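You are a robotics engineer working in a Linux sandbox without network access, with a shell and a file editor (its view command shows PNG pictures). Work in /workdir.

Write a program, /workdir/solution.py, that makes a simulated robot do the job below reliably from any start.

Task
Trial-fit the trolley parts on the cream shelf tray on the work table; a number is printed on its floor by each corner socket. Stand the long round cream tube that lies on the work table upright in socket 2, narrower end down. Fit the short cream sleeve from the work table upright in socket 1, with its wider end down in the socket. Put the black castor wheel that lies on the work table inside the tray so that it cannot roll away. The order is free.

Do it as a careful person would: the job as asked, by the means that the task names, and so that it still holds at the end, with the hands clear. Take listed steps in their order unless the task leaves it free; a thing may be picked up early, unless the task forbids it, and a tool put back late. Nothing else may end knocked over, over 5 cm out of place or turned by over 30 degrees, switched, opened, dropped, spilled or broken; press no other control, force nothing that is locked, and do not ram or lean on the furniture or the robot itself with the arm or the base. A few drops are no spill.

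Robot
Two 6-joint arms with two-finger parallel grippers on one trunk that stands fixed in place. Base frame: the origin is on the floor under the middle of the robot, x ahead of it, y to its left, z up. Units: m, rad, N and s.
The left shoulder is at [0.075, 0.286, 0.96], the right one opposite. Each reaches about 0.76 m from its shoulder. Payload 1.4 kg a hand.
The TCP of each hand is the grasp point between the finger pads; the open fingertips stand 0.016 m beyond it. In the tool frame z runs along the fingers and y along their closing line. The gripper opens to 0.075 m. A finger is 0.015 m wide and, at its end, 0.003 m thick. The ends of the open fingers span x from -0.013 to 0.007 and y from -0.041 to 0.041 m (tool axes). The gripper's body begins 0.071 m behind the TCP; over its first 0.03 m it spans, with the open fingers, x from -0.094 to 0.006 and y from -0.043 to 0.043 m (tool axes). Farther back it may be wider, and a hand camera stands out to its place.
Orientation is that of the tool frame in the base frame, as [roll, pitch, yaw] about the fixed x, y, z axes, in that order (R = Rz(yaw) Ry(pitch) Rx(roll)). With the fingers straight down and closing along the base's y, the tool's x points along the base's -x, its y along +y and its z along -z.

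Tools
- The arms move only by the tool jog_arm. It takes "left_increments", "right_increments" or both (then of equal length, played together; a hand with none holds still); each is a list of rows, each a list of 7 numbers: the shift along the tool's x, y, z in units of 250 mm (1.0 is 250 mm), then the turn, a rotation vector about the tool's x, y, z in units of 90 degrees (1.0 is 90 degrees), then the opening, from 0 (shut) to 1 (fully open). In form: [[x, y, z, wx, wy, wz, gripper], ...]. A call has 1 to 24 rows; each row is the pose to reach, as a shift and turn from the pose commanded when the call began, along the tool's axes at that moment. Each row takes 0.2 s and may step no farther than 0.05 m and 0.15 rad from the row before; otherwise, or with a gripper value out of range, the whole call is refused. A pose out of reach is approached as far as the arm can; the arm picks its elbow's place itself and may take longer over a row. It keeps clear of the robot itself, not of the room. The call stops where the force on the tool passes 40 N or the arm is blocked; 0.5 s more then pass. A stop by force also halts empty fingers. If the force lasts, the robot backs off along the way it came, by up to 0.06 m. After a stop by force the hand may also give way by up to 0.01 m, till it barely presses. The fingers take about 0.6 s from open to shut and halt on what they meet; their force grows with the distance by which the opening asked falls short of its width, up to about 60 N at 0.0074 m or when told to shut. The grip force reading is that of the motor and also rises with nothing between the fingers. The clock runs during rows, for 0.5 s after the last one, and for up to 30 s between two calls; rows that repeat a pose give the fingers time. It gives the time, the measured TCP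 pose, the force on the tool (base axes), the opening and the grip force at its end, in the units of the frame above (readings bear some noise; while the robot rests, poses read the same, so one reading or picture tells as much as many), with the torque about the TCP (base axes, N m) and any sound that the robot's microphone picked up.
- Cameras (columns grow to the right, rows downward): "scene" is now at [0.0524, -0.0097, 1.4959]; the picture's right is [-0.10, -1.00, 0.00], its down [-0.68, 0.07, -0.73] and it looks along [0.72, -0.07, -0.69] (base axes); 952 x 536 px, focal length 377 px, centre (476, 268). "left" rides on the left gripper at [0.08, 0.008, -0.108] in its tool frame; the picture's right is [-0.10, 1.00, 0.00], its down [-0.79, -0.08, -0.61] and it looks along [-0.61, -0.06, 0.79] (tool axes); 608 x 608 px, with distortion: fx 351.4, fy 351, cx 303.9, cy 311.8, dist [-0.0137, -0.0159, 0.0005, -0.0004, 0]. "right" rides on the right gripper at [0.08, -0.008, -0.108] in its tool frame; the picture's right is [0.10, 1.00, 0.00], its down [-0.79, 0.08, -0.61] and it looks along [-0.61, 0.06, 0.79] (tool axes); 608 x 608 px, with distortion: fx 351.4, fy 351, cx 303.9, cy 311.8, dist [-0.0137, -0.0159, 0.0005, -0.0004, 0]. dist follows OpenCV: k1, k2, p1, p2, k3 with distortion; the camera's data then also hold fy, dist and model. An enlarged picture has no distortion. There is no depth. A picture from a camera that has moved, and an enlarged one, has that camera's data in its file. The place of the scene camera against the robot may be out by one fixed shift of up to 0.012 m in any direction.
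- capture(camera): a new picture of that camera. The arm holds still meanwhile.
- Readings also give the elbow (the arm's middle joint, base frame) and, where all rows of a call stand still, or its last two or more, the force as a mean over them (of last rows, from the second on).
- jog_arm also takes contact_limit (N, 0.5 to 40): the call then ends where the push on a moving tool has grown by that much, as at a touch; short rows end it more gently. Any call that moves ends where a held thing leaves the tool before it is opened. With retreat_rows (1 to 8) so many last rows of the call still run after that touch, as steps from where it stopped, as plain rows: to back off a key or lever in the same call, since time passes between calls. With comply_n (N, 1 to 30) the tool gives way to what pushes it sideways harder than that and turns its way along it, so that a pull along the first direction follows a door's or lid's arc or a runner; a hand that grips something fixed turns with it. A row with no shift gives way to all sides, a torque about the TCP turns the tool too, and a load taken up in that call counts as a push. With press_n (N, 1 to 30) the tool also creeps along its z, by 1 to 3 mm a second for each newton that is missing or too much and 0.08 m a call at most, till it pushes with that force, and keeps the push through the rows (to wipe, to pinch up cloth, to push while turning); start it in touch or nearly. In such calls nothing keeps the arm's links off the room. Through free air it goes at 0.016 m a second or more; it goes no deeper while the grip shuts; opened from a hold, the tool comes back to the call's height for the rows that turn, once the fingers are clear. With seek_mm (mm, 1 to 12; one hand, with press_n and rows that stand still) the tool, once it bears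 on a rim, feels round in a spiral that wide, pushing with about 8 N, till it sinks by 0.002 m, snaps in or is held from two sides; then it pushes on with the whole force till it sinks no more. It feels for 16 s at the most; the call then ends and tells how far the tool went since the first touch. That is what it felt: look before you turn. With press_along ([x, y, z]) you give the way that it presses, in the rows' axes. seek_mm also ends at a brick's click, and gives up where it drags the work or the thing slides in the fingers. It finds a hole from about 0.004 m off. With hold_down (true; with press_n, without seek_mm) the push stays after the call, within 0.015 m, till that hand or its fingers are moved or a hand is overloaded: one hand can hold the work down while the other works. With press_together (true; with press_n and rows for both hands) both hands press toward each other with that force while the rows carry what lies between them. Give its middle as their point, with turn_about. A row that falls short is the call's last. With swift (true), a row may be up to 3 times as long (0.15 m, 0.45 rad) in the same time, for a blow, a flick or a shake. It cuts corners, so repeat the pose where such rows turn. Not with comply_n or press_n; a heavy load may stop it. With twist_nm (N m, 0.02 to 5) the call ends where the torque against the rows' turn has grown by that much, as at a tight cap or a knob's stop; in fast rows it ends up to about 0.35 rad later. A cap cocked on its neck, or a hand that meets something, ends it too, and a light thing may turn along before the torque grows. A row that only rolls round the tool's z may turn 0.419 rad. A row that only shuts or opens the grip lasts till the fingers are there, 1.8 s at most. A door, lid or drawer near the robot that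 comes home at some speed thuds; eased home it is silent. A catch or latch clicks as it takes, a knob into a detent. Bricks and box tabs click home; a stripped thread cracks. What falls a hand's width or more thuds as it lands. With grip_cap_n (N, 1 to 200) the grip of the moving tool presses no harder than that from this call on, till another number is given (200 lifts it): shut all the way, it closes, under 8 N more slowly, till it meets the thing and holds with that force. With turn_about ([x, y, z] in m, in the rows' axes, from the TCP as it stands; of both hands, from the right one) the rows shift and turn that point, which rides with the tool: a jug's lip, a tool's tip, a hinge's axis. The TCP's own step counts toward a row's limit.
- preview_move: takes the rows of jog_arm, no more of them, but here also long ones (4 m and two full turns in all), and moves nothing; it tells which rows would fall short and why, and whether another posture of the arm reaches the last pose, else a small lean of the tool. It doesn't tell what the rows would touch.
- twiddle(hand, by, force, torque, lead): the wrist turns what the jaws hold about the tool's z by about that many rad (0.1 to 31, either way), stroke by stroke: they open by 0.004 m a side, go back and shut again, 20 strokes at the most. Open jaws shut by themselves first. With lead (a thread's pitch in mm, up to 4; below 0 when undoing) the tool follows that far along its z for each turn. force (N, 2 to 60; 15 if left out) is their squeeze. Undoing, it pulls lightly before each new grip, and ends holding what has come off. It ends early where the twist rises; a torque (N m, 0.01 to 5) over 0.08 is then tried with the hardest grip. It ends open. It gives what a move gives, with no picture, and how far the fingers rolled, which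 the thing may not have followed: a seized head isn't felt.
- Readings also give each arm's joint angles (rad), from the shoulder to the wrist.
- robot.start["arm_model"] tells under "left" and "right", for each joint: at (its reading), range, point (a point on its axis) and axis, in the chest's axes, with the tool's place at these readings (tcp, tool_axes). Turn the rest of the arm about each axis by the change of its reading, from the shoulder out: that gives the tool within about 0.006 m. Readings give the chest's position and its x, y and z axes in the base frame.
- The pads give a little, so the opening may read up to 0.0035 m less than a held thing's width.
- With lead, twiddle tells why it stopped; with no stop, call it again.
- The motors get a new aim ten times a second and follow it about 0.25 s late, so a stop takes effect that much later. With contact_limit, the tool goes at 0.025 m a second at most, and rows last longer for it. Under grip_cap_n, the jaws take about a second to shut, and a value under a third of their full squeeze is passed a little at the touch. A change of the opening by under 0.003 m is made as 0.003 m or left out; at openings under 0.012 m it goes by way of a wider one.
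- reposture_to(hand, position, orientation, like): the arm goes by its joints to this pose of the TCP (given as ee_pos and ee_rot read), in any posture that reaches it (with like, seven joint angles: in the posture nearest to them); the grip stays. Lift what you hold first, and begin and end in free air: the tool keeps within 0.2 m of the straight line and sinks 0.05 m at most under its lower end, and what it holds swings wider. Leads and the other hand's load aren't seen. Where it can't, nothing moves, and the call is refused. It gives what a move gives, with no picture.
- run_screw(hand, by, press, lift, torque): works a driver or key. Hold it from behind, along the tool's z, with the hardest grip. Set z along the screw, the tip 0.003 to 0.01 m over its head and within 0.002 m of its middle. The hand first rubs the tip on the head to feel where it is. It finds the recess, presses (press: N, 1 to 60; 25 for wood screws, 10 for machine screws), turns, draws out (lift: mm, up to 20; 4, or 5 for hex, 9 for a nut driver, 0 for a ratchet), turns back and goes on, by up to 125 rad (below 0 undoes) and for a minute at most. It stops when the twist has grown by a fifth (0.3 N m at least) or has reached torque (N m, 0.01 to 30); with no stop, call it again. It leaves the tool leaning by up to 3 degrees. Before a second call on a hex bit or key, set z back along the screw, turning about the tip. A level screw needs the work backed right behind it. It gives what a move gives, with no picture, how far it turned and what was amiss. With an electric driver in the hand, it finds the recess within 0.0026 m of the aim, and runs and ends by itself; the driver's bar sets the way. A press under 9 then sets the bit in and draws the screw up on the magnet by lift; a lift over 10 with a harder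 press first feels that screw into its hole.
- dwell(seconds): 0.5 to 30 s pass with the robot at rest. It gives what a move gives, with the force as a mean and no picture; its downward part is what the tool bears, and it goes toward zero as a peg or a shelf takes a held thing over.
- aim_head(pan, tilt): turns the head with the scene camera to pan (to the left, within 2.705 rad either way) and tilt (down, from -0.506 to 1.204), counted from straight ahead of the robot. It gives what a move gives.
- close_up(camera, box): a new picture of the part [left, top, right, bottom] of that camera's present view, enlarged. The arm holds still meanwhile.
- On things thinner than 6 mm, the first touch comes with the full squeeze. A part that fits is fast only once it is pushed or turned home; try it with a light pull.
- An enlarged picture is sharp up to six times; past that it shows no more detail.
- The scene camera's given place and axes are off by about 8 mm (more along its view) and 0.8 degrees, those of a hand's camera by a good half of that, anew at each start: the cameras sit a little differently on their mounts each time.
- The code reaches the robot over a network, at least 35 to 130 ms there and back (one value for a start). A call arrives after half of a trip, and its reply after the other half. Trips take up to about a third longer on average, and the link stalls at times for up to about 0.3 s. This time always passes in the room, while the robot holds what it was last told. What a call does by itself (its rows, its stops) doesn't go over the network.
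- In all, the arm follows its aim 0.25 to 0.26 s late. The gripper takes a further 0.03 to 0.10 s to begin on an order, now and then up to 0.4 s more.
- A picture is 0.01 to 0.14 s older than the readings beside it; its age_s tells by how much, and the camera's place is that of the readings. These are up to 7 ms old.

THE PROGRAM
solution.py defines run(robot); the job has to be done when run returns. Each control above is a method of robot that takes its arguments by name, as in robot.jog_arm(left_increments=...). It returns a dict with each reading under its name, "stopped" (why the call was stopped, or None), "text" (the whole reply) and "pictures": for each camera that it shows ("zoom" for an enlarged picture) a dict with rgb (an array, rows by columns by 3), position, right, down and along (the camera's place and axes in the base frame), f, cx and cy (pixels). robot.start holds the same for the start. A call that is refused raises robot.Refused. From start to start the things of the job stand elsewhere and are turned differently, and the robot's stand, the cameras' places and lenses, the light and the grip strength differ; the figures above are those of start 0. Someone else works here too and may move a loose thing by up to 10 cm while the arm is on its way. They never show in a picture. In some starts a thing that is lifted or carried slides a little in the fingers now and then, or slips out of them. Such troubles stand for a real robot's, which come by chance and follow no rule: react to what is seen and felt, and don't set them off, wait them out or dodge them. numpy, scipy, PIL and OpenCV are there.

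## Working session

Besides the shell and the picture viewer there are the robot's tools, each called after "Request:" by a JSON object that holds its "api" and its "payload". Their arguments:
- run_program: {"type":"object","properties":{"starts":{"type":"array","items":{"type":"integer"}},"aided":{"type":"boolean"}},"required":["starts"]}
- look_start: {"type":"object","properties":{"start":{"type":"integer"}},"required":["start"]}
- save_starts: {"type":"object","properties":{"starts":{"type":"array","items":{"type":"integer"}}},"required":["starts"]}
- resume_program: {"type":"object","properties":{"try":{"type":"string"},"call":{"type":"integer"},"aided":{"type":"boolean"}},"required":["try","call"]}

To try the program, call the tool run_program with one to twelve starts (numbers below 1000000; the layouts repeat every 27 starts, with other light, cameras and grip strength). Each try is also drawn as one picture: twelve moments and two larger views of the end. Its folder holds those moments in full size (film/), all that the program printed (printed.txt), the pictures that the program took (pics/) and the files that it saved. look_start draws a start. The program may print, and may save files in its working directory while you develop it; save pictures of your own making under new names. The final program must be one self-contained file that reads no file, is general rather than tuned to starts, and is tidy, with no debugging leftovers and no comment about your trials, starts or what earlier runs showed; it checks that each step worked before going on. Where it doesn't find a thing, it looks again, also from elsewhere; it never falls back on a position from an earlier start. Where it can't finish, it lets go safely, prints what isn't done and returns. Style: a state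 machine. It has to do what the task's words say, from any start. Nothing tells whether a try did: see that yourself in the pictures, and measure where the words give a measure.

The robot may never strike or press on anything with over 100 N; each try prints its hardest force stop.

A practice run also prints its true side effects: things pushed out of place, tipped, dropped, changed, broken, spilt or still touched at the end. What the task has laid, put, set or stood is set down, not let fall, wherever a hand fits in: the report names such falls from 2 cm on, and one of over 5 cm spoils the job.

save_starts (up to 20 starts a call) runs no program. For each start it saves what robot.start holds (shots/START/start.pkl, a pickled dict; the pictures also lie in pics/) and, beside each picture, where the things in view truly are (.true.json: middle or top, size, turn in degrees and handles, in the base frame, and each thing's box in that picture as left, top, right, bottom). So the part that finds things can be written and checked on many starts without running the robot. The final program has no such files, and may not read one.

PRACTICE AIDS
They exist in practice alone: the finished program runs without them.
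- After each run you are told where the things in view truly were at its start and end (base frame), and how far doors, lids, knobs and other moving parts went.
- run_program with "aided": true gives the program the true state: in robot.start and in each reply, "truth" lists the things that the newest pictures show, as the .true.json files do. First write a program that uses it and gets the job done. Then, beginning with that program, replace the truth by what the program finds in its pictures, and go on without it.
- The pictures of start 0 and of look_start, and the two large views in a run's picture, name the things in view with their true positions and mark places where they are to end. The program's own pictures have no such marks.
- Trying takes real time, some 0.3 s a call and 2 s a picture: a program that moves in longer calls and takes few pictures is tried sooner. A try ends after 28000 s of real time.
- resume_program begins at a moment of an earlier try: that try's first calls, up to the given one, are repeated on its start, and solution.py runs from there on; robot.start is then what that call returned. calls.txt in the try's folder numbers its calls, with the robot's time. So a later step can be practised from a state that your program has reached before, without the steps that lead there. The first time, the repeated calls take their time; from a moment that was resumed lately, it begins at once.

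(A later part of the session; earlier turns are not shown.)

```bash
cd /workdir && wc -l dev/src/*.py && cat dev/build.sh && cat dev/src/00_head.py dev/src/10_shapes.py
```

```text
   64 dev/src/00_head.py
  203 dev/src/10_shapes.py
  232 dev/src/20_vision.py
  260 dev/src/30_survey.py
  134 dev/src/40_kinematics.py
  209 dev/src/50_plan.py
  186 dev/src/60_arm.py
  323 dev/src/70_job.py
 1611 total
#!/bin/bash
# build.sh [final]
cd /workdir/dev
if [ "$1" = final ]; then cat src/*.py | grep -v '#DBG' > ../solution.py; else cat src/*.py devtail.py > ../solution.py; fi
python -m py_compile ../solution.py && wc -l ../solution.py
"""Trial-fit the trolley parts on the shelf tray.

The head camera surveys the table before every step. The step is planned from that survey, and the
camera on the working hand guides each grasp and each fit. All things are found by fitting the
outlines of their shapes to edges in the pictures.
"""
import itertools
from dataclasses import dataclass, field, replace
from enum import Enum, auto

import cv2
import numpy as np
from scipy.optimize import least_squares
from scipy.spatial.transform import Rotation

TABLE = 0.76
FLOOR = TABLE + 0.011
RIM = TABLE + 0.045
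SOCKET_DEPTH = 0.02
SNUG_DEPTH = 0.016  # a tube slides in this far; the rest takes a firm push
UP = np.array([0.0, 0.0, 1.0])
FLAT = np.array([1.0, 1.0, 0.0])


def norm(v):
    return np.linalg.norm(v, axis=-1)


def unit(v):
    return v / np.maximum(norm(v), 1e-12)[..., None]


def turn_by(vector):
    vector = np.asarray(vector, float)
    return Rotation.from_rotvec(vector.reshape(-1, 3)).as_matrix().reshape(*vector.shape, 3)


def turn_about(axis, angle):
    """Rotation about the x (0), y (1) or z (2) axis; `angle` may be an array."""
    return turn_by(np.multiply.outer(angle, np.eye(3)[axis]))


def turn_vector(rotation):
    return Rotation.from_matrix(rotation).as_rotvec()


def angle_between(a, b):
    return np.arctan2(norm(np.cross(a, b)), a @ b)


def turn_onto(a, b):
    """The smallest rotation that takes direction a to direction b."""
    return turn_by(unit(np.cross(a, b) + np.cross(a, [6e-10, 8e-10, 0.0])) * angle_between(a, b))


def leaning(heading, lean):
    """A frame whose z leans from the vertical toward `heading`, with its x pointing downhill."""
    return turn_about(2, heading) @ turn_about(1, lean)


def circle(count):
    return np.arange(count) * 2 * np.pi / count


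# ---------------------------------------------------------------- shapes of the things

def slab_distance(a, b):
    """Signed distance to a region bounded in two ways, from the signed distances to each bound."""
    return np.hypot(np.maximum(a, 0), np.maximum(b, 0)) + np.minimum(np.maximum(a, b), 0)


def ring_edges(radius, height, polarity, count=36):
    """Points, tangents and polarity on a circle; polarity 1 means darker inside, seen from above."""
    angle = circle(count)
    c, s, zero = np.cos(angle), np.sin(angle), np.zeros(count)
    return np.stack([radius * c, radius * s, zero + height], 1), np.stack([-s, c, zero], 1), zero + polarity


def line_edges(start, end, polarity=0):
    way = np.subtract(end, start)
    count = int(np.clip(norm(way) / 0.0015, 6, 110))
    along = (np.arange(count)[:, None] + 0.5) / count
    return start + along * way, np.tile(unit(way), (count, 1)), np.full(count, polarity)


def side_edges(radius, low, high, eye):
    """The two outlines of a cylinder about z."""
    spread = np.arccos(min(radius / max(np.hypot(eye[0], eye[1]), 1e-6), 1.0))
    sides = [np.arctan2(eye[1], eye[0]) + s * spread for s in (-1, 1)]
    feet = [np.array([radius * np.cos(a), radius * np.sin(a), 0.0]) for a in sides]
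    return [line_edges(foot + (low + 0.0012) * UP, foot + (high - 0.0012) * UP) for foot in feet]


def gather(pieces):
    groups = np.concatenate([np.full(len(piece[0]), i) for i, piece in enumerate(pieces)])
    return (*(np.concatenate(column) for column in zip(*pieces)), groups)


class Shape:
    bulge = 0.0  # how far pieces that the shape leaves out may stand out of it
    faint = 0.04  # the least contrast of its edges
    play = 0.0  # how far its edges may be from where the shape has them


class Round(Shape):
    """A stack of cylinders (radius, from, to) about z, with circles (radius, height, polarity) that show as edges."""

    def __init__(self, name, barrels, rings=()):
        self.name, self.barrels, self.rings = name, barrels, rings
        self.length = barrels[-1][2]
        self.radius = max(barrel[0] for barrel in barrels)
        low, high = barrels[0][1] + self.radius, self.length - self.radius
        self.spine = np.linspace(low, max(low, high), 2 + int(self.length / 0.025))[:, None] * UP
        self.skin = np.vstack([ring_edges(radius, height, 0, 16)[0] for radius, low, high in barrels
                               for height in np.linspace(low, high, 2 + int((high - low) / 0.008))])

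    def distance(self, p):
        r = np.hypot(p[..., 0], p[..., 1])
        return np.min([slab_distance(r - radius, np.abs(p[..., 2] - (low + high) / 2) - (high - low) / 2)
                       for radius, low, high in self.barrels], 0)

    def edges(self, eye):
        pieces = [ring_edges(radius, height, polarity * np.sign(eye[2] - height))
                  for radius, height, polarity in self.rings
                  if not polarity or abs(eye[2] - height) > 0.25 * norm(eye[:2])]
        for barrel in self.barrels:
            pieces += side_edges(*barrel, eye)
        return gather(pieces)


class Wheel(Round):
    """A black twin wheel about its middle, with a white ring on each face. Its hood and stem are left out."""
    bulge, faint, play = 0.02, 0.15, 0.001

    def edges(self, eye):
        near = np.sign(eye[2])
        pieces = [ring_edges(self.radius, -near * 0.016, near), *side_edges(self.radius, -0.018, 0.018, eye)]
        if abs(eye[2]) > self.length + 0.15 * norm(eye[:2]):
            pieces += [ring_edges(0.0222, near * 0.0213, -near), ring_edges(0.0155, near * 0.0213, near)]
        else:
            pieces += [ring_edges(self.radius, near * self.length, 0)]
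        return gather(pieces)


POST = Round("long tube", ((0.0156, 0, 0.02), (0.0175, 0.02, 0.34)),
             ((0.0156, 0, 0), (0.0138, 0, 1), (0.0175, 0.02, 0), (0.0175, 0.34, 0)))
SLEEVE = Round("short sleeve", ((0.0156, 0.0005, 0.0335), (0.0129, 0.0335, 0.0535)),
               ((0.0156, 0.0005, 0), (0.0156, 0.0335, 0), (0.0129, 0.0535, 0), (0.0117, 0.0535, 1)))
CASTOR = Wheel("castor wheel", ((0.0252, -0.021, 0.021),))
SOCKET_NUMBER = {SLEEVE: 1, POST: 2}


class Tray(Shape):
    """The tray about the middle of its rim, or about one socket, whose edges alone are then used."""
    CORNERS = np.array([[-0.165, -0.25, 0], [0.165, -0.25, 0], [0.165, 0.25, 0], [-0.165, 0.25, 0]])
    BORE, MOUTH, CHAMFER, BOSS, WALL = 0.0162, 0.0171, 0.0012, 0.021, 0.0083

    def __init__(self, corner=None):
        self.corners = range(4) if corner is None else [corner]
        self.about = np.zeros(3) if corner is None else self.CORNERS[corner]

    def outline(self, p):
        """Level distance from the line through the four sockets, negative inside."""
        beyond = np.abs(p + self.about) - self.CORNERS[2]
        return slab_distance(beyond[..., 0], beyond[..., 1])

    def distance(self, p):
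        r = norm((np.abs(p + self.about) - self.CORNERS[2])[..., :2])
        z, outline = p[..., 2], self.outline(p)
        wall = np.hypot(outline - self.WALL, np.maximum(z + self.WALL + 0.001, 0)) - self.WALL
        boss = slab_distance(r - self.BOSS + 0.001, z + 0.001) - 0.001
        solid = np.minimum(np.minimum(wall, boss), slab_distance(outline, z - FLOOR + RIM))
        bore = np.maximum(r - self.BORE - np.maximum(z + self.CHAMFER, 0), -SOCKET_DEPTH - z)
        return np.maximum(solid, -bore)

    def edges(self, eye):
        pieces = []
        for place in self.CORNERS[self.corners] - self.about:
            own = [ring_edges(self.MOUTH, 0, 1, 48), ring_edges(self.BORE, -self.CHAMFER, 1, 48),
                   ring_edges(0.0207, -0.0004, 0), *side_edges(self.BOSS, -0.03, -0.001, eye - place)]
            pieces += [(points + place, *rest) for points, *rest in own]
        return gather(pieces)


class Fingers(Shape):
    """The two fingers in the tool frame, `gap` apart."""
    OUTLINE = np.array([[-46.2, 0.7, -40.0], [-18.7, 0.7, 2.0], [-5.0, 0.7, 16.9], [6.0, 0.7, 15.6],
                        [6.0, 3.1, 15.0], [6.0, 8.0, -12.0], [6.0, 23.0, -48.0]]) / 1000

    def __init__(self, gap):
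        self.outlines = [(self.OUTLINE + [0, gap / 2, 0]) * [1, side, 1] for side in (-1, 1)]

    def distance(self, p):
        return np.ones(p.shape[:-1])

    def edges(self, eye):
        return gather([line_edges(a, b, polarity) for outline, polarity in zip(self.outlines, (1, -1))
                       for a, b in zip(outline, outline[1:])])


@dataclass
class Body:
    """A shape at a place; `support` tells for each group of its edges how well the pictures showed it."""
    shape: object
    origin: np.ndarray
    rotation: np.ndarray
    support: dict = field(default_factory=dict)

    @property
    def axis(self):
        return self.rotation[:, 2]

    @property
    def quality(self):
        return float(np.mean(list(self.support.values()))) if self.support else 0.0

    @property
    def lean(self):
        return angle_between(self.axis, UP)

    @property
    def heading(self):
        return np.arctan2(self.axis[1], self.axis[0])

    def local(self, points):
        return (points - self.origin) @ self.rotation

    def world(self, points):
        return points @ self.rotation.T + self.origin

    def distance(self, points):
        return self.shape.distance(self.local(points))

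    def moved(self, shift, turn=np.eye(3), about=None):
        about = self.origin if about is None else about
        return Body(self.shape, about + turn @ (self.origin - about) + shift, turn @ self.rotation, self.support)

    def inside(self, frame):
        """This body as seen from the frame of another."""
        return Body(self.shape, frame.local(self.origin), frame.rotation.T @ self.rotation, self.support)

    def carried_by(self, frame):
        """The reverse of `inside`."""
        return Body(self.shape, frame.world(self.origin), frame.rotation @ self.rotation, self.support)


def pose(origin, rotation):
    return Body(None, np.array(origin, float), rotation)


def socket_of(tray, corner):
    return Body(Tray(corner), tray.world(Tray.CORNERS[corner]), tray.rotation)


def seated(shape, socket, depth=SOCKET_DEPTH):
    return Body(shape, socket.origin - depth * socket.axis, socket.rotation)


def ground_under(tray, points):
    return np.where(tray.shape.outline(tray.local(points)) < 0, FLOOR, TABLE)


def rest_height(shape, lean):
    """Height of a part's origin over the ground that it rests on, with its axis leaning by `lean`."""
    return max(radius * np.sin(lean) - height * np.cos(lean) for radius, *ends in shape.barrels for height in ends)
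```

```bash
cd /workdir && cat dev/src/20_vision.py dev/src/30_survey.py
```

```text
# ---------------------------------------------------------------- pictures and edge fitting

RAY_STEPS = np.geomspace(0.0006, 0.1, 22)
WINDOWS = (0.003, 0.002, 0.0012, 0.0008, 0.0005)  # how far edges are sought in each round of a fit


class View:
    """One picture with the camera's geometry."""

    def __init__(self, picture):
        self.rgb = np.asarray(picture["rgb"])[..., :3].astype(np.float32)
        u, _, vt = np.linalg.svd(np.array([picture[k] for k in ("right", "down", "along")], float))
        self.axes = u @ vt
        self.eye = np.array(picture["position"], float)
        self.focal = np.array([picture["f"], picture.get("fy", picture["f"])], float)
        self.centre = np.array([picture["cx"], picture["cy"]], float) - 0.5
        self.dist = np.array(picture.get("dist", np.zeros(5)), float)
        self.size = np.array(self.rgb.shape[1::-1])
        self.cache = {}

    def shift_frame(self, old, new):
        """Move the camera as it goes along with a frame from one place to another."""
        self.eye = new.world(old.local(self.eye))
        self.axes = self.axes @ old.rotation @ new.rotation.T
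        return self

    @property
    def camera(self):
        return pose(self.eye, self.axes.T)

    def project(self, points):
        local = (np.asarray(points) - self.eye) @ self.axes.T
        flat = local[..., :2] / np.maximum(local[..., 2:], 1e-3)
        x, y = flat[..., 0], flat[..., 1]
        r2 = np.minimum(x * x + y * y, 2.0)
        k1, k2, p1, p2, k3 = self.dist
        gain = 1 + r2 * (k1 + r2 * (k2 + r2 * k3))
        bent = np.stack([x * gain + 2 * p1 * x * y + p2 * (r2 + 2 * x * x),
                         y * gain + 2 * p2 * x * y + p1 * (r2 + 2 * y * y)], -1)
        return bent * self.focal + self.centre

    def ray(self, pixel):
        """Direction through a pixel, scaled to unit depth."""
        flat = (np.asarray(pixel, float) - self.centre) / self.focal
        r2 = np.sum(flat * flat, -1, keepdims=True)
        flat = flat / (1 + r2 * (self.dist[0] + r2 * self.dist[1]))
        return flat @ self.axes[:2] + self.axes[2]

    def on_level(self, pixel, height):
        ray = self.ray(pixel)
        return self.eye + ray * ((height - self.eye[2]) / np.minimum(ray[..., 2:], -1e-3))

    def depth(self, point):
        return (point - self.eye) @ self.axes[2]

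    def pixels_per_metre(self, point):
        return self.focal[0] / max(self.depth(point), 0.03)

    def shows(self, points):
        pixels = self.project(points)
        return np.all((pixels >= 3) & (pixels < self.size - 3), -1) & (self.depth(points) > 0.02)

    def tones(self, blur):
        """Brightness and two colour differences, smoothed."""
        key = ("tones", round(blur, 1))
        if key not in self.cache:
            mix = np.array([[0.33, 0.5, 0.17], [0.8, 0.0, -0.8], [0.6, -0.6, 0.0]], np.float32)
            self.cache[key] = cv2.GaussianBlur(self.rgb @ mix.T, (0, 0), key[1])
        return self.cache[key]

    def edge_maps(self, step):
        """For 16 directions, how clearly an edge runs across them, on a grid of `step` pixels."""
        key = ("edges", step)
        if key not in self.cache:
            tones = self.tones(0.6 * step + 0.3)[::step, ::step]
            level = tones[..., :1] + 25
            gx = cv2.Sobel(tones, cv2.CV_32F, 1, 0, scale=0.125) / level
            gy = cv2.Sobel(tones, cv2.CV_32F, 0, 1, scale=0.125) / level
            whole = np.sqrt((gx * gx + gy * gy).sum(-1)) + 0.015
            plain, rising = [], []
            for angle in np.arange(16) * np.pi / 8:
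                across = gx * np.float32(np.cos(angle)) + gy * np.float32(np.sin(angle))
                size = np.sqrt((across * across).sum(-1))
                ahead, behind = (cv2.warpAffine(size, np.array([[1, 0, s * np.cos(angle)], [0, 1, s * np.sin(angle)]]),
                                                size.shape[::-1], borderMode=cv2.BORDER_REPLICATE) for s in (-2.5, 2.5))
                clear = np.maximum(size - 0.8 * np.minimum(ahead, behind), 0) / whole * (size / whole)
                plain.append(clear)
                rising.append(clear * (across[..., 0] > 0))
            self.cache[key] = plain, rising
        return self.cache[key]


class HandView(View):
    """A picture from a hand's camera in the tool frame; the gripper hides what lies behind it."""
    BODY = np.array(list(itertools.product((-0.094, 0.007), (-0.075, 0.075), (-0.06, -0.09))))

    def __init__(self, picture, camera, gap):
        super().__init__(picture)
        self.eye, self.axes, self.gap = camera.origin, camera.rotation.T, gap
        fingers = [np.vstack([outline, outline[[0, -1]] - 0.025 * UP]) for outline in Fingers(gap).outlines]
        self.behind_fingers, self.behind_body = self.cover(fingers), self.cover([self.BODY])

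    def cover(self, solids):
        mask = np.zeros(self.rgb.shape[:2], np.uint8)
        for corners in solids:
            hull = cv2.convexHull(self.project(corners).astype(np.int32))
            cv2.fillConvexPoly(mask, hull, 1)
            cv2.polylines(mask, [hull], True, 1, int(0.003 * self.pixels_per_metre(np.zeros(3))))
        return mask > 0

    def shows(self, points):
        u, v = np.clip(self.project(points), 0, self.size - 1).astype(int).T
        aside = np.abs(points[:, 1]) > self.gap / 2 - 0.003
        return super().shows(points) & ~self.behind_body[v, u] & ~(self.behind_fingers[v, u] & aside)


def sample(image, pixels):
    pixels = pixels.astype(np.float32)
    return cv2.remap(image, pixels[..., 0], pixels[..., 1], cv2.INTER_LINEAR, borderMode=cv2.BORDER_REPLICATE)


def visible_edges(view, body, blockers=()):
    """Edge points of a body that the camera can see: place, pixel, normal, polarity and group."""
    eye = body.local(view.eye)
    points, tangents, polarity, group = body.shape.edges(eye)
    points, tangents = body.world(points), tangents @ body.rotation.T
    pixels = view.project(points)
    along = view.project(points + 1e-4 * tangents) - pixels
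    length = np.linalg.norm(along, axis=1)
    keep = view.shows(points) & (length > 0.15e-4 * view.pixels_per_metre(body.origin))
    rays = points[:, None] + unit(view.eye - points)[:, None] * RAY_STEPS[:, None]
    keep &= body.distance(rays).min(1) > -2e-4
    for other in blockers:
        keep &= other.distance(rays).min(1) > 1e-3
    normals = np.stack([-along[:, 1], along[:, 0]], 1) / np.maximum(length, 1e-9)[:, None]
    return points[keep], pixels[keep], normals[keep], polarity[keep], group[keep]


def match(view, guesses, reach, blockers=(), grain=0.0015, level=False):
    """Slide the outline of each guess over the picture by up to `reach` metres; best first.

    A guess keeps its distance from the camera, or with `level` its height.
    """
    scale = view.pixels_per_metre(guesses[0].origin)
    step = max(1, round(scale * grain))
    n = int(np.ceil(reach * scale / step))
    maps = [[cv2.copyMakeBorder(m, n, n + 1, n, n + 1, cv2.BORDER_CONSTANT, value=0.15) for m in kind]
            for kind in view.edge_maps(step)]
    offsets = np.arange(-n, n + 1) / n
    pull = 0.04 * (offsets[:, None] ** 2 + offsets ** 2).astype(np.float32)
    found = []
    for guess in guesses:
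        points, pixels, normals, polarity, group = visible_edges(view, guess, blockers)
        if len(points) < 12:
            continue
        turn = np.arctan2(normals[:, 1], normals[:, 0]) + np.pi * (polarity < 0)
        bins = np.round(turn * 8 / np.pi).astype(int) % 16
        weights = 1 / np.sqrt(np.bincount(group)[group] + 4.0)
        total = np.zeros_like(pull)
        for (u, v), b, signed, w in zip(np.round(pixels / step).astype(int), bins, polarity != 0, weights):
            cv2.scaleAdd(maps[int(signed)][b][v:v + 2 * n + 1, u:u + 2 * n + 1], w, total, total)
        total = total / weights.sum() - pull
        v, u = np.unravel_index(total.argmax(), total.shape)
        middle = points.mean(0)
        pixel = view.project(middle) + step * np.array([u - n, v - n])
        there = view.on_level(pixel, middle[2]) if level else view.eye + view.ray(pixel) * view.depth(middle)
        found.append((float(total[v, u]), guess.moved(there - middle)))
    return [body for _, body in sorted(found, key=lambda item: -item[0])]


def find_edges(view, pixels, normals, polarity, window):
    """Offset along each normal to the likeliest edge within `window` pixels, and its contrast."""
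    blur = float(np.clip(window / 5, 0.7, 3.0))
    offsets = np.linspace(-1.3 * window - 1, 1.3 * window + 1, 41)
    spacing = offsets[1] - offsets[0]
    line = pixels[:, None] + normals[:, None] * offsets[:, None]
    tangent = normals[:, None, ::-1] * [1, -1]
    profile = sum(sample(view.tones(blur), line + t * tangent) for t in (-2.4, -1.2, 0, 1.2, 2.4)) / 5
    slope = np.gradient(profile, spacing, axis=1)
    size = np.linalg.norm(slope, axis=2)
    size = np.where(polarity[:, None] * slope[..., 0] < 0, 0.2 * size, size)
    peak = (size[:, 1:-1] >= size[:, :-2]) & (size[:, 1:-1] > size[:, 2:])
    rating = peak * size[:, 1:-1] * np.exp(-(offsets[1:-1] / window) ** 2)
    rows, best = np.arange(len(pixels)), rating.argmax(1) + 1
    before, at, after = (size[rows, best + d] for d in (-1, 0, 1))
    offset = offsets[best] + spacing * np.clip(0.5 * (before - after) / np.minimum(before - 2 * at + after, -1e-6), -1, 1)
    contrast = (rating.max(1) > 0) * (at - 0.7 * np.quantile(size, 0.25, axis=1))
    return offset, contrast * 2.5 * np.hypot(blur, 0.7) / (profile[rows, best, 0] + 25)


def fit(views, body, shift_sd, turn_sd, blockers=(), windows=WINDOWS):
    """Move a body until its edges lie on those in the pictures. Sets its `support` per edge group."""
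    prior = 1 / np.concatenate([np.broadcast_to(shift_sd, 3), np.broadcast_to(turn_sd, 3)]) ** 2
    travelled = np.zeros(6)
    for window in windows:
        rows = []
        for view in views:
            points, pixels, normals, polarity, group = visible_edges(view, body, blockers)
            if len(points) == 0:
                continue
            wide = max(max(window, 2 * body.shape.play) * view.pixels_per_metre(points.mean(0)), 1.5)
            offset, contrast = find_edges(view, pixels, normals, polarity, wide)
            slide = np.stack([np.sum((view.project(points + 1e-5 * e) - pixels) * normals, 1) for e in np.eye(3)], 1) / 1e-5
            jacobian = np.hstack([slide, np.cross(points - body.origin, slide)])
            rows.append((jacobian / wide, offset / wide, contrast, group))
        if not rows:
            break
        jacobian, offset, contrast, group = (np.concatenate(column) for column in zip(*rows))
        trust = contrast ** 2 / (contrast ** 2 + 1.5 * body.shape.faint ** 2)
        change = np.zeros(6)
        for width in (1.0, 0.6, 0.35, 0.25):
            miss = offset - jacobian @ change
            weight = trust / (1 + (miss / width) ** 2) / 0.7 ** 2
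            change = np.linalg.solve(jacobian.T @ (jacobian * weight[:, None]) + np.diag(prior),
                                     jacobian.T @ (weight * offset) - prior * travelled)
        travelled += change
        body = body.moved(change[:3], turn_by(change[3:]))
        hit = np.clip(contrast / body.shape.faint, 0, 1) ** 2 * np.exp(-((offset - jacobian @ change) / 0.5) ** 2)
        body.support = {int(g): float(hit[group == g].mean()) for g in np.unique(group) if (group == g).sum() >= 4}
    return body


def best_of(bodies, least=0.0):
    return max((body for body in bodies if body and body.quality > least), key=lambda body: body.quality, default=None)


def locate(views, guesses, reach, shift_sd, turn_sd, blockers=(), tries=4, grain=0.0015, level=False):
    """Match the guesses in the first picture, fit the best of them to all pictures and return the winner, if any."""
    matches = match(views[0], guesses, reach, blockers, grain, level)[:tries]
    return best_of(fit(views, body, shift_sd, turn_sd, blockers) for body in matches)


# ---------------------------------------------------------------- the survey with the head camera

CELL = 0.004
GRID = np.dstack([*np.meshgrid(np.arange(0.0, 1.3, CELL), np.arange(-1.0, 1.0, CELL))])
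DIGIT_PLACE = np.array([0.131, 0.216, FLOOR - RIM])
DIGIT_STROKES = {  # in millimetres
    1: [(-4.5, 4.3), (0, 7.5), (0, -7.3), (-5, -7.3), (5.3, -7.3)],
    2: [(-4.3, 4), (-3, 6.8), (0, 7.5), (3.2, 6.6), (4.2, 4), (3, 1), (-4.5, -6), (-4.5, -7.3), (5, -7.3)],
    3: [(-4.3, 4.6), (-2.5, 7), (1, 7.4), (4, 5.5), (3.5, 2), (-0.5, 0.3), (3.8, -1.3), (4.5, -4.7), (2, -7.3),
        (-2, -7.3), (-4.7, -4.5)],
    4: [(3, -8), (3, 7.5), (1.5, 7.5), (-5.5, -3.5), (6, -3.5)],
}
REST_LEANS = {SLEEVE: (0, np.pi / 2, np.pi), CASTOR: (0, 0.25, 0.5, 0.8, 1.15, np.pi / 2)}
SEEN, SURE = 0.52, 0.68  # qualities from which a fit counts, and from which no better one is sought
NEARBY = np.hypot(GRID[..., 0], np.abs(GRID[..., 1]) - 0.3) < 1.0


def at_height(flat, height):
    return np.concatenate([flat, np.full((*flat.shape[:-1], 1), height)], -1)


def grown(mask, by):
    """A mask on the grid widened by `by` metres, or narrowed if that is negative."""
    size = 2 * round(abs(by) / CELL) + 1
    kernel = cv2.getStructuringElement(cv2.MORPH_ELLIPSE, (size, size))
    return (cv2.dilate if by > 0 else cv2.erode)(mask.astype(np.uint8), kernel) > 0


def oblongs(evidence, length, width, count, least):
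    """Middles and headings of the oblongs that the evidence on the grid fills best, with little around them."""
    half = np.ceil((np.hypot(length, width) / 2 + 0.03) / CELL)
    x, y = np.meshgrid(*[np.arange(-half, half + 1) * CELL] * 2)
    headings = circle(int(600 * abs(length - width)) + 2) / 2
    scores = []
    for heading in headings:
        c, s = np.cos(heading), np.sin(heading)
        beyond = np.maximum(np.abs(x * c + y * s) - length / 2, np.abs(y * c - x * s) - width / 2)
        inner, around = beyond < 0, (beyond > 0.012) & (beyond < 0.028)
        scores.append(cv2.filter2D(evidence.astype(np.float32), -1, inner / inner.sum() - around / around.sum()))
    best, which = np.max(scores, 0) * NEARBY, np.argmax(scores, 0)
    found = []
    while len(found) < count and best.max() > least:
        cell = np.unravel_index(best.argmax(), best.shape)
        found.append((GRID[cell], headings[which[cell]]))
        best[norm(GRID - GRID[cell]) < 0.05] = 0
    return found


def digit_scores(view, tray, corner):
    """How like each digit the print by a socket is, whichever way up it stands."""
    span = np.arange(-36, 37) * 0.0005
    middle = DIGIT_PLACE * np.append(np.sign(Tray.CORNERS[corner, :2]), 1)
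    points = tray.world(at_height(np.dstack(np.meshgrid(span, -span)), 0) + middle)
    ink = -sample(view.tones(1.0)[..., 0], view.project(points))
    scores = {}
    for digit, stroke in DIGIT_STROKES.items():
        drawn = np.zeros((45, 45), np.float32)
        cv2.polylines(drawn, [np.round(np.multiply(stroke, (2, -2)) + 22).astype(np.int32)], False, 1.0, 5)
        drawn = cv2.GaussianBlur(drawn, (0, 0), 1.0)
        scores[digit] = max(cv2.matchTemplate(ink, np.rot90(drawn, k).copy(), cv2.TM_CCOEFF_NORMED).max()
                            for k in range(4))
    return scores


class TopView:
    """A wide picture laid out on the grid, sorted by colour against the table's."""

    def __init__(self, view):
        points = at_height(GRID, TABLE + 0.02)
        logs = np.log(sample(cv2.GaussianBlur(view.rgb, (0, 0), 0.6), view.project(points)) + 6)
        shown = view.shows(points)
        ahead = shown & (np.abs(GRID[..., 0] - 0.55) < 0.3) & (np.abs(GRID[..., 1]) < 0.7)
        tones = np.dstack([logs.mean(2), logs[..., 0] - logs[..., 2], logs[..., 1] - logs[..., 0]])
        light, warmth, green = np.moveaxis(tones - np.median(tones[ahead], 0), 2, 0)
        self.cream = shown & (((warmth > 0.09) & (warmth < 0.6) & (green > -0.25) & (light > -0.6)) | (light > 0.3))
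        self.dark = grown(grown(shown & (light < -0.6), 0.008), -0.008)
        self.bare = shown & (np.abs(warmth) < 0.09) & (np.abs(green) < 0.09) & (np.abs(light) < 0.5)


@dataclass
class Scene:
    """What one survey found: the tray, the corner of each number, the parts, and the bare table on the grid."""
    tray: Body
    corners: dict
    parts: dict
    bare: np.ndarray

    def socket(self, number):
        return socket_of(self.tray, self.corners[number])

    def others(self, shape):
        return [self.tray] + [body for key, body in self.parts.items() if key is not shape]


class Surveyor:
    """Finds the tray, its numbers and the parts. The level tray also shows how the camera's mount is off."""

    def __init__(self, robot):
        self.robot = robot
        self.mount = self.wide = self.tray = self.corners = self.empty_tray = None
        self.zooms = {}

    def view(self, picture):
        view = View(picture)
        return view.shift_frame(view.camera, self.mount.carried_by(view.camera)) if self.mount else view

    def zoom(self, point):
        half = np.array([80, 45])
        middle = np.clip(self.wide.project(point), half, self.wide.size - half - 1).astype(int)
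        box = tuple(int(v) for v in (*(middle - half), *(middle + half)))
        if box not in self.zooms:
            self.zooms[box] = self.robot.close_up(camera="scene", box=list(box))["pictures"]["zoom"]
        return self.view(self.zooms[box])

    def survey(self, pan, tilt, expected):
        """Look at the table; `expected` tells where parts were last known to be. None if the tray isn't seen."""
        self.robot.aim_head(pan=pan, tilt=tilt)
        picture = self.robot.capture(camera="scene")["pictures"]["scene"]
        self.wide, self.zooms = self.view(picture), {}
        if not self.find_tray():
            return None
        self.wide = self.view(picture)
        top = TopView(self.wide)
        tray_area = self.tray_area()
        cream = (top.cream & ~tray_area) | (self.changes_on_tray() & tray_area & ~grown(top.dark, 0.012))
        parts = {}
        for shape, evidence in ((CASTOR, top.dark), (POST, cream), (SLEEVE, cream)):
            if shape is SLEEVE and POST in parts:
                evidence = evidence & ~self.area_of(parts[POST], 0.006)
            body = self.find_part(shape, evidence, expected.get(shape), [self.tray, *parts.values()])
            if body:
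                parts[shape] = body
        bare = top.bare | tray_area
        for body in parts.values():
            bare |= self.area_of(body, 0.02)
        return Scene(self.tray, self.corners, parts, grown(grown(bare, 0.008), -0.008))

    def find_tray(self):
        found = oblongs(TopView(self.wide).cream, 0.54, 0.37, 1, 0.4)
        if not found:
            return False
        (middle, heading), = found
        tray = Body(Tray(), np.append(middle, RIM), turn_about(2, heading - np.pi / 2))
        if self.tray and tray.rotation[:, 0] @ self.tray.rotation[:, 0] < 0:
            tray = tray.moved(0, turn_about(2, np.pi))
        views = [self.zoom(place - 0.015 * UP) for place in tray.world(Tray.CORNERS)]
        sockets = [locate([view], [socket_of(tray, i)], 0.05, 0.003, 0.005, level=True) for i, view in enumerate(views)]
        seen = [i for i, socket in enumerate(sockets) if socket and socket.quality > SEEN]
        if len(seen) < (2 if self.mount else 4):
            return False
        slack = 0.05 if self.mount else 1.0
        spread = np.array([0.03, 0.03, 0.015 * slack, 0.02 * slack, 0.02 * slack, 0.1])
        bearings = unit(np.array([sockets[i].origin for i in seen]) - self.wide.eye)

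        def misses(x):
            places = tray.moved(x[:3], turn_by(x[3:])).world(Tray.CORNERS[seen])
            return np.append((unit(places - self.wide.eye) - bearings) / 0.0005, x / spread)

        x = least_squares(misses, np.zeros(6), x_scale=spread).x
        tray = fit(views, tray.moved(x[:3], turn_by(x[3:])), spread[:3], spread[3:])
        if tray.quality < 0.4:
            return False
        if not self.corners and not self.read_numbers(views, tray):
            return False
        level = tray.moved(0, turn_onto(tray.axis, UP), None if self.mount else self.wide.eye)
        self.tray = level.moved((RIM - level.origin[2]) * UP)
        if not self.mount:
            given = self.wide.camera
            self.mount = given.inside(tray).carried_by(self.tray).inside(given)
        return True

    def read_numbers(self, views, tray):
        scores = [digit_scores(view, tray, corner) for corner, view in enumerate(views)]
        orders = sorted((sum(own[digit] for own, digit in zip(scores, order)), order)
                        for order in itertools.permutations(DIGIT_STROKES))
        if orders[-1][0] > max(2.4, orders[-2][0] + 0.1):
            self.corners = {digit: corner for corner, digit in enumerate(orders[-1][1])}
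        return bool(self.corners)

    def seen_at(self, height):
        """The points at a height that the camera sees in each cell of the grid."""
        rays = at_height(GRID, TABLE + 0.02) - self.wide.eye
        return self.wide.eye + rays * (height - self.wide.eye[2]) / rays[..., 2:]

    def tray_area(self):
        outlines = [Tray().outline(self.tray.local(self.seen_at(height))) for height in (TABLE, RIM)]
        return np.minimum(*outlines) < 0.026

    def area_of(self, body, margin):
        rays = unit(self.seen_at(TABLE) - self.wide.eye)
        gaps = [norm(np.cross(rays, ball - self.wide.eye)) for ball in body.world(body.shape.spine)]
        return np.min(gaps, 0) < body.shape.radius + margin

    def changes_on_tray(self):
        """Cells in which the fine shading differs from that in the first picture of the tray."""
        self.empty_tray = self.empty_tray or (self.wide, self.tray)
        points = self.tray.local(self.seen_at(TABLE + 0.03))
        now, before = (np.log(sample(view.tones(0.8)[..., 0], view.project(tray.world(points))) + 6)
                       for view, tray in ((self.wide, self.tray), self.empty_tray))
        change = now - before
        change -= cv2.GaussianBlur(change, (0, 0), 0.04 / CELL)
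        return grown(grown(np.abs(change) > 0.05, 0.016), -0.016)

    def find_part(self, shape, evidence, expected, blockers):
        best = None
        for bodies in self.sightings(shape, evidence, expected, blockers):
            best = best_of([best, *filter(self.rests, bodies)])
            log("   cand", shape.name, [(round(b.quality, 2), self.rests(b)) for b in sorted(bodies, key=lambda b: -b.quality)[:2]], lvl=2)  #DBG
            if best and best.quality > SURE:
                break
        return best_of([best], SEEN)

    def rests(self, body):
        """Whether a body touches the table or the tray without sinking into them."""
        skin = body.world(body.shape.skin)
        return -0.006 < min(self.tray.distance(skin).min(), skin[:, 2].min() - TABLE) < 0.01

    def sightings(self, shape, evidence, expected, blockers):
        """Fits where the part was last known, wherever the wide picture hints at it, and in its socket."""
        if expected:
            yield self.examine([expected], blockers)
        size = (0.34, 0.036) if shape is POST else (0.045, 0.045)
        for middle, heading in oblongs(evidence, *size, 5, 0.2):
            spot = np.append(middle, TABLE + 0.02)
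            if shape is POST:
                yield [body for turn in (0, np.pi) for body in self.examine(self.lying(spot, heading + turn), blockers)]
            else:
                yield self.examine(self.resting(shape, spot), blockers)
        if shape in SOCKET_NUMBER:
            yield self.examine([seated(shape, socket_of(self.tray, self.corners[SOCKET_NUMBER[shape]]))], blockers)

    def resting(self, shape, spot):
        """Guesses at a small part, in all the ways it can rest."""
        ground = ground_under(self.tray, spot)
        guesses = [Body(shape, spot * FLAT + (ground + rest_height(shape, lean)) * UP, leaning(heading, lean))
                   for lean in REST_LEANS[shape] for heading in circle(1 + int(24 * np.sin(lean)))]
        return [body.moved((spot - body.world(shape.spine).mean(0)) * FLAT) for body in guesses]

    def lying(self, spot, heading):
        """Guesses at the long tube, lying flat, propped up at one end, or across the tray's rim."""
        guesses = []
        for slope, rise in ((0, 0), (-0.1, 0.017), (0.1, 0.017), (-0.2, 0.034), (0.2, 0.034), (0, 0.043)):
            middle = self.wide.on_level(self.wide.project(spot), spot[2] + rise)
            frames = leaning(heading + np.array([0, -0.03, 0.03]), np.pi / 2 - slope)
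            guesses += [Body(POST, middle - POST.length / 2 * frame[:, 2], frame) for frame in frames]
        return guesses

    def examine(self, guesses, blockers):
        """Fit the likeliest guesses in an enlarged picture; for the long tube, in one of each end."""
        spine = guesses[0].world(guesses[0].shape.spine)
        if guesses[0].shape is not POST:
            view = self.zoom(spine.mean(0))
            matches = match(view, guesses, 0.035, blockers, level=True)[:8]
            return [fit([view], body, (0.01, 0.01, 0.003), 0.1, blockers) for body in matches]
        views = [self.zoom(end) for end in spine[[0, -1]]]
        matches = match(views[0], guesses, 0.05, blockers, level=True)[:4]
        return [fit(views, fit(views[:1], body, 0.01, 0.05, blockers), 0.01, 0.05, blockers, (0.008, 0.005, *WINDOWS))
                for body in matches]
```

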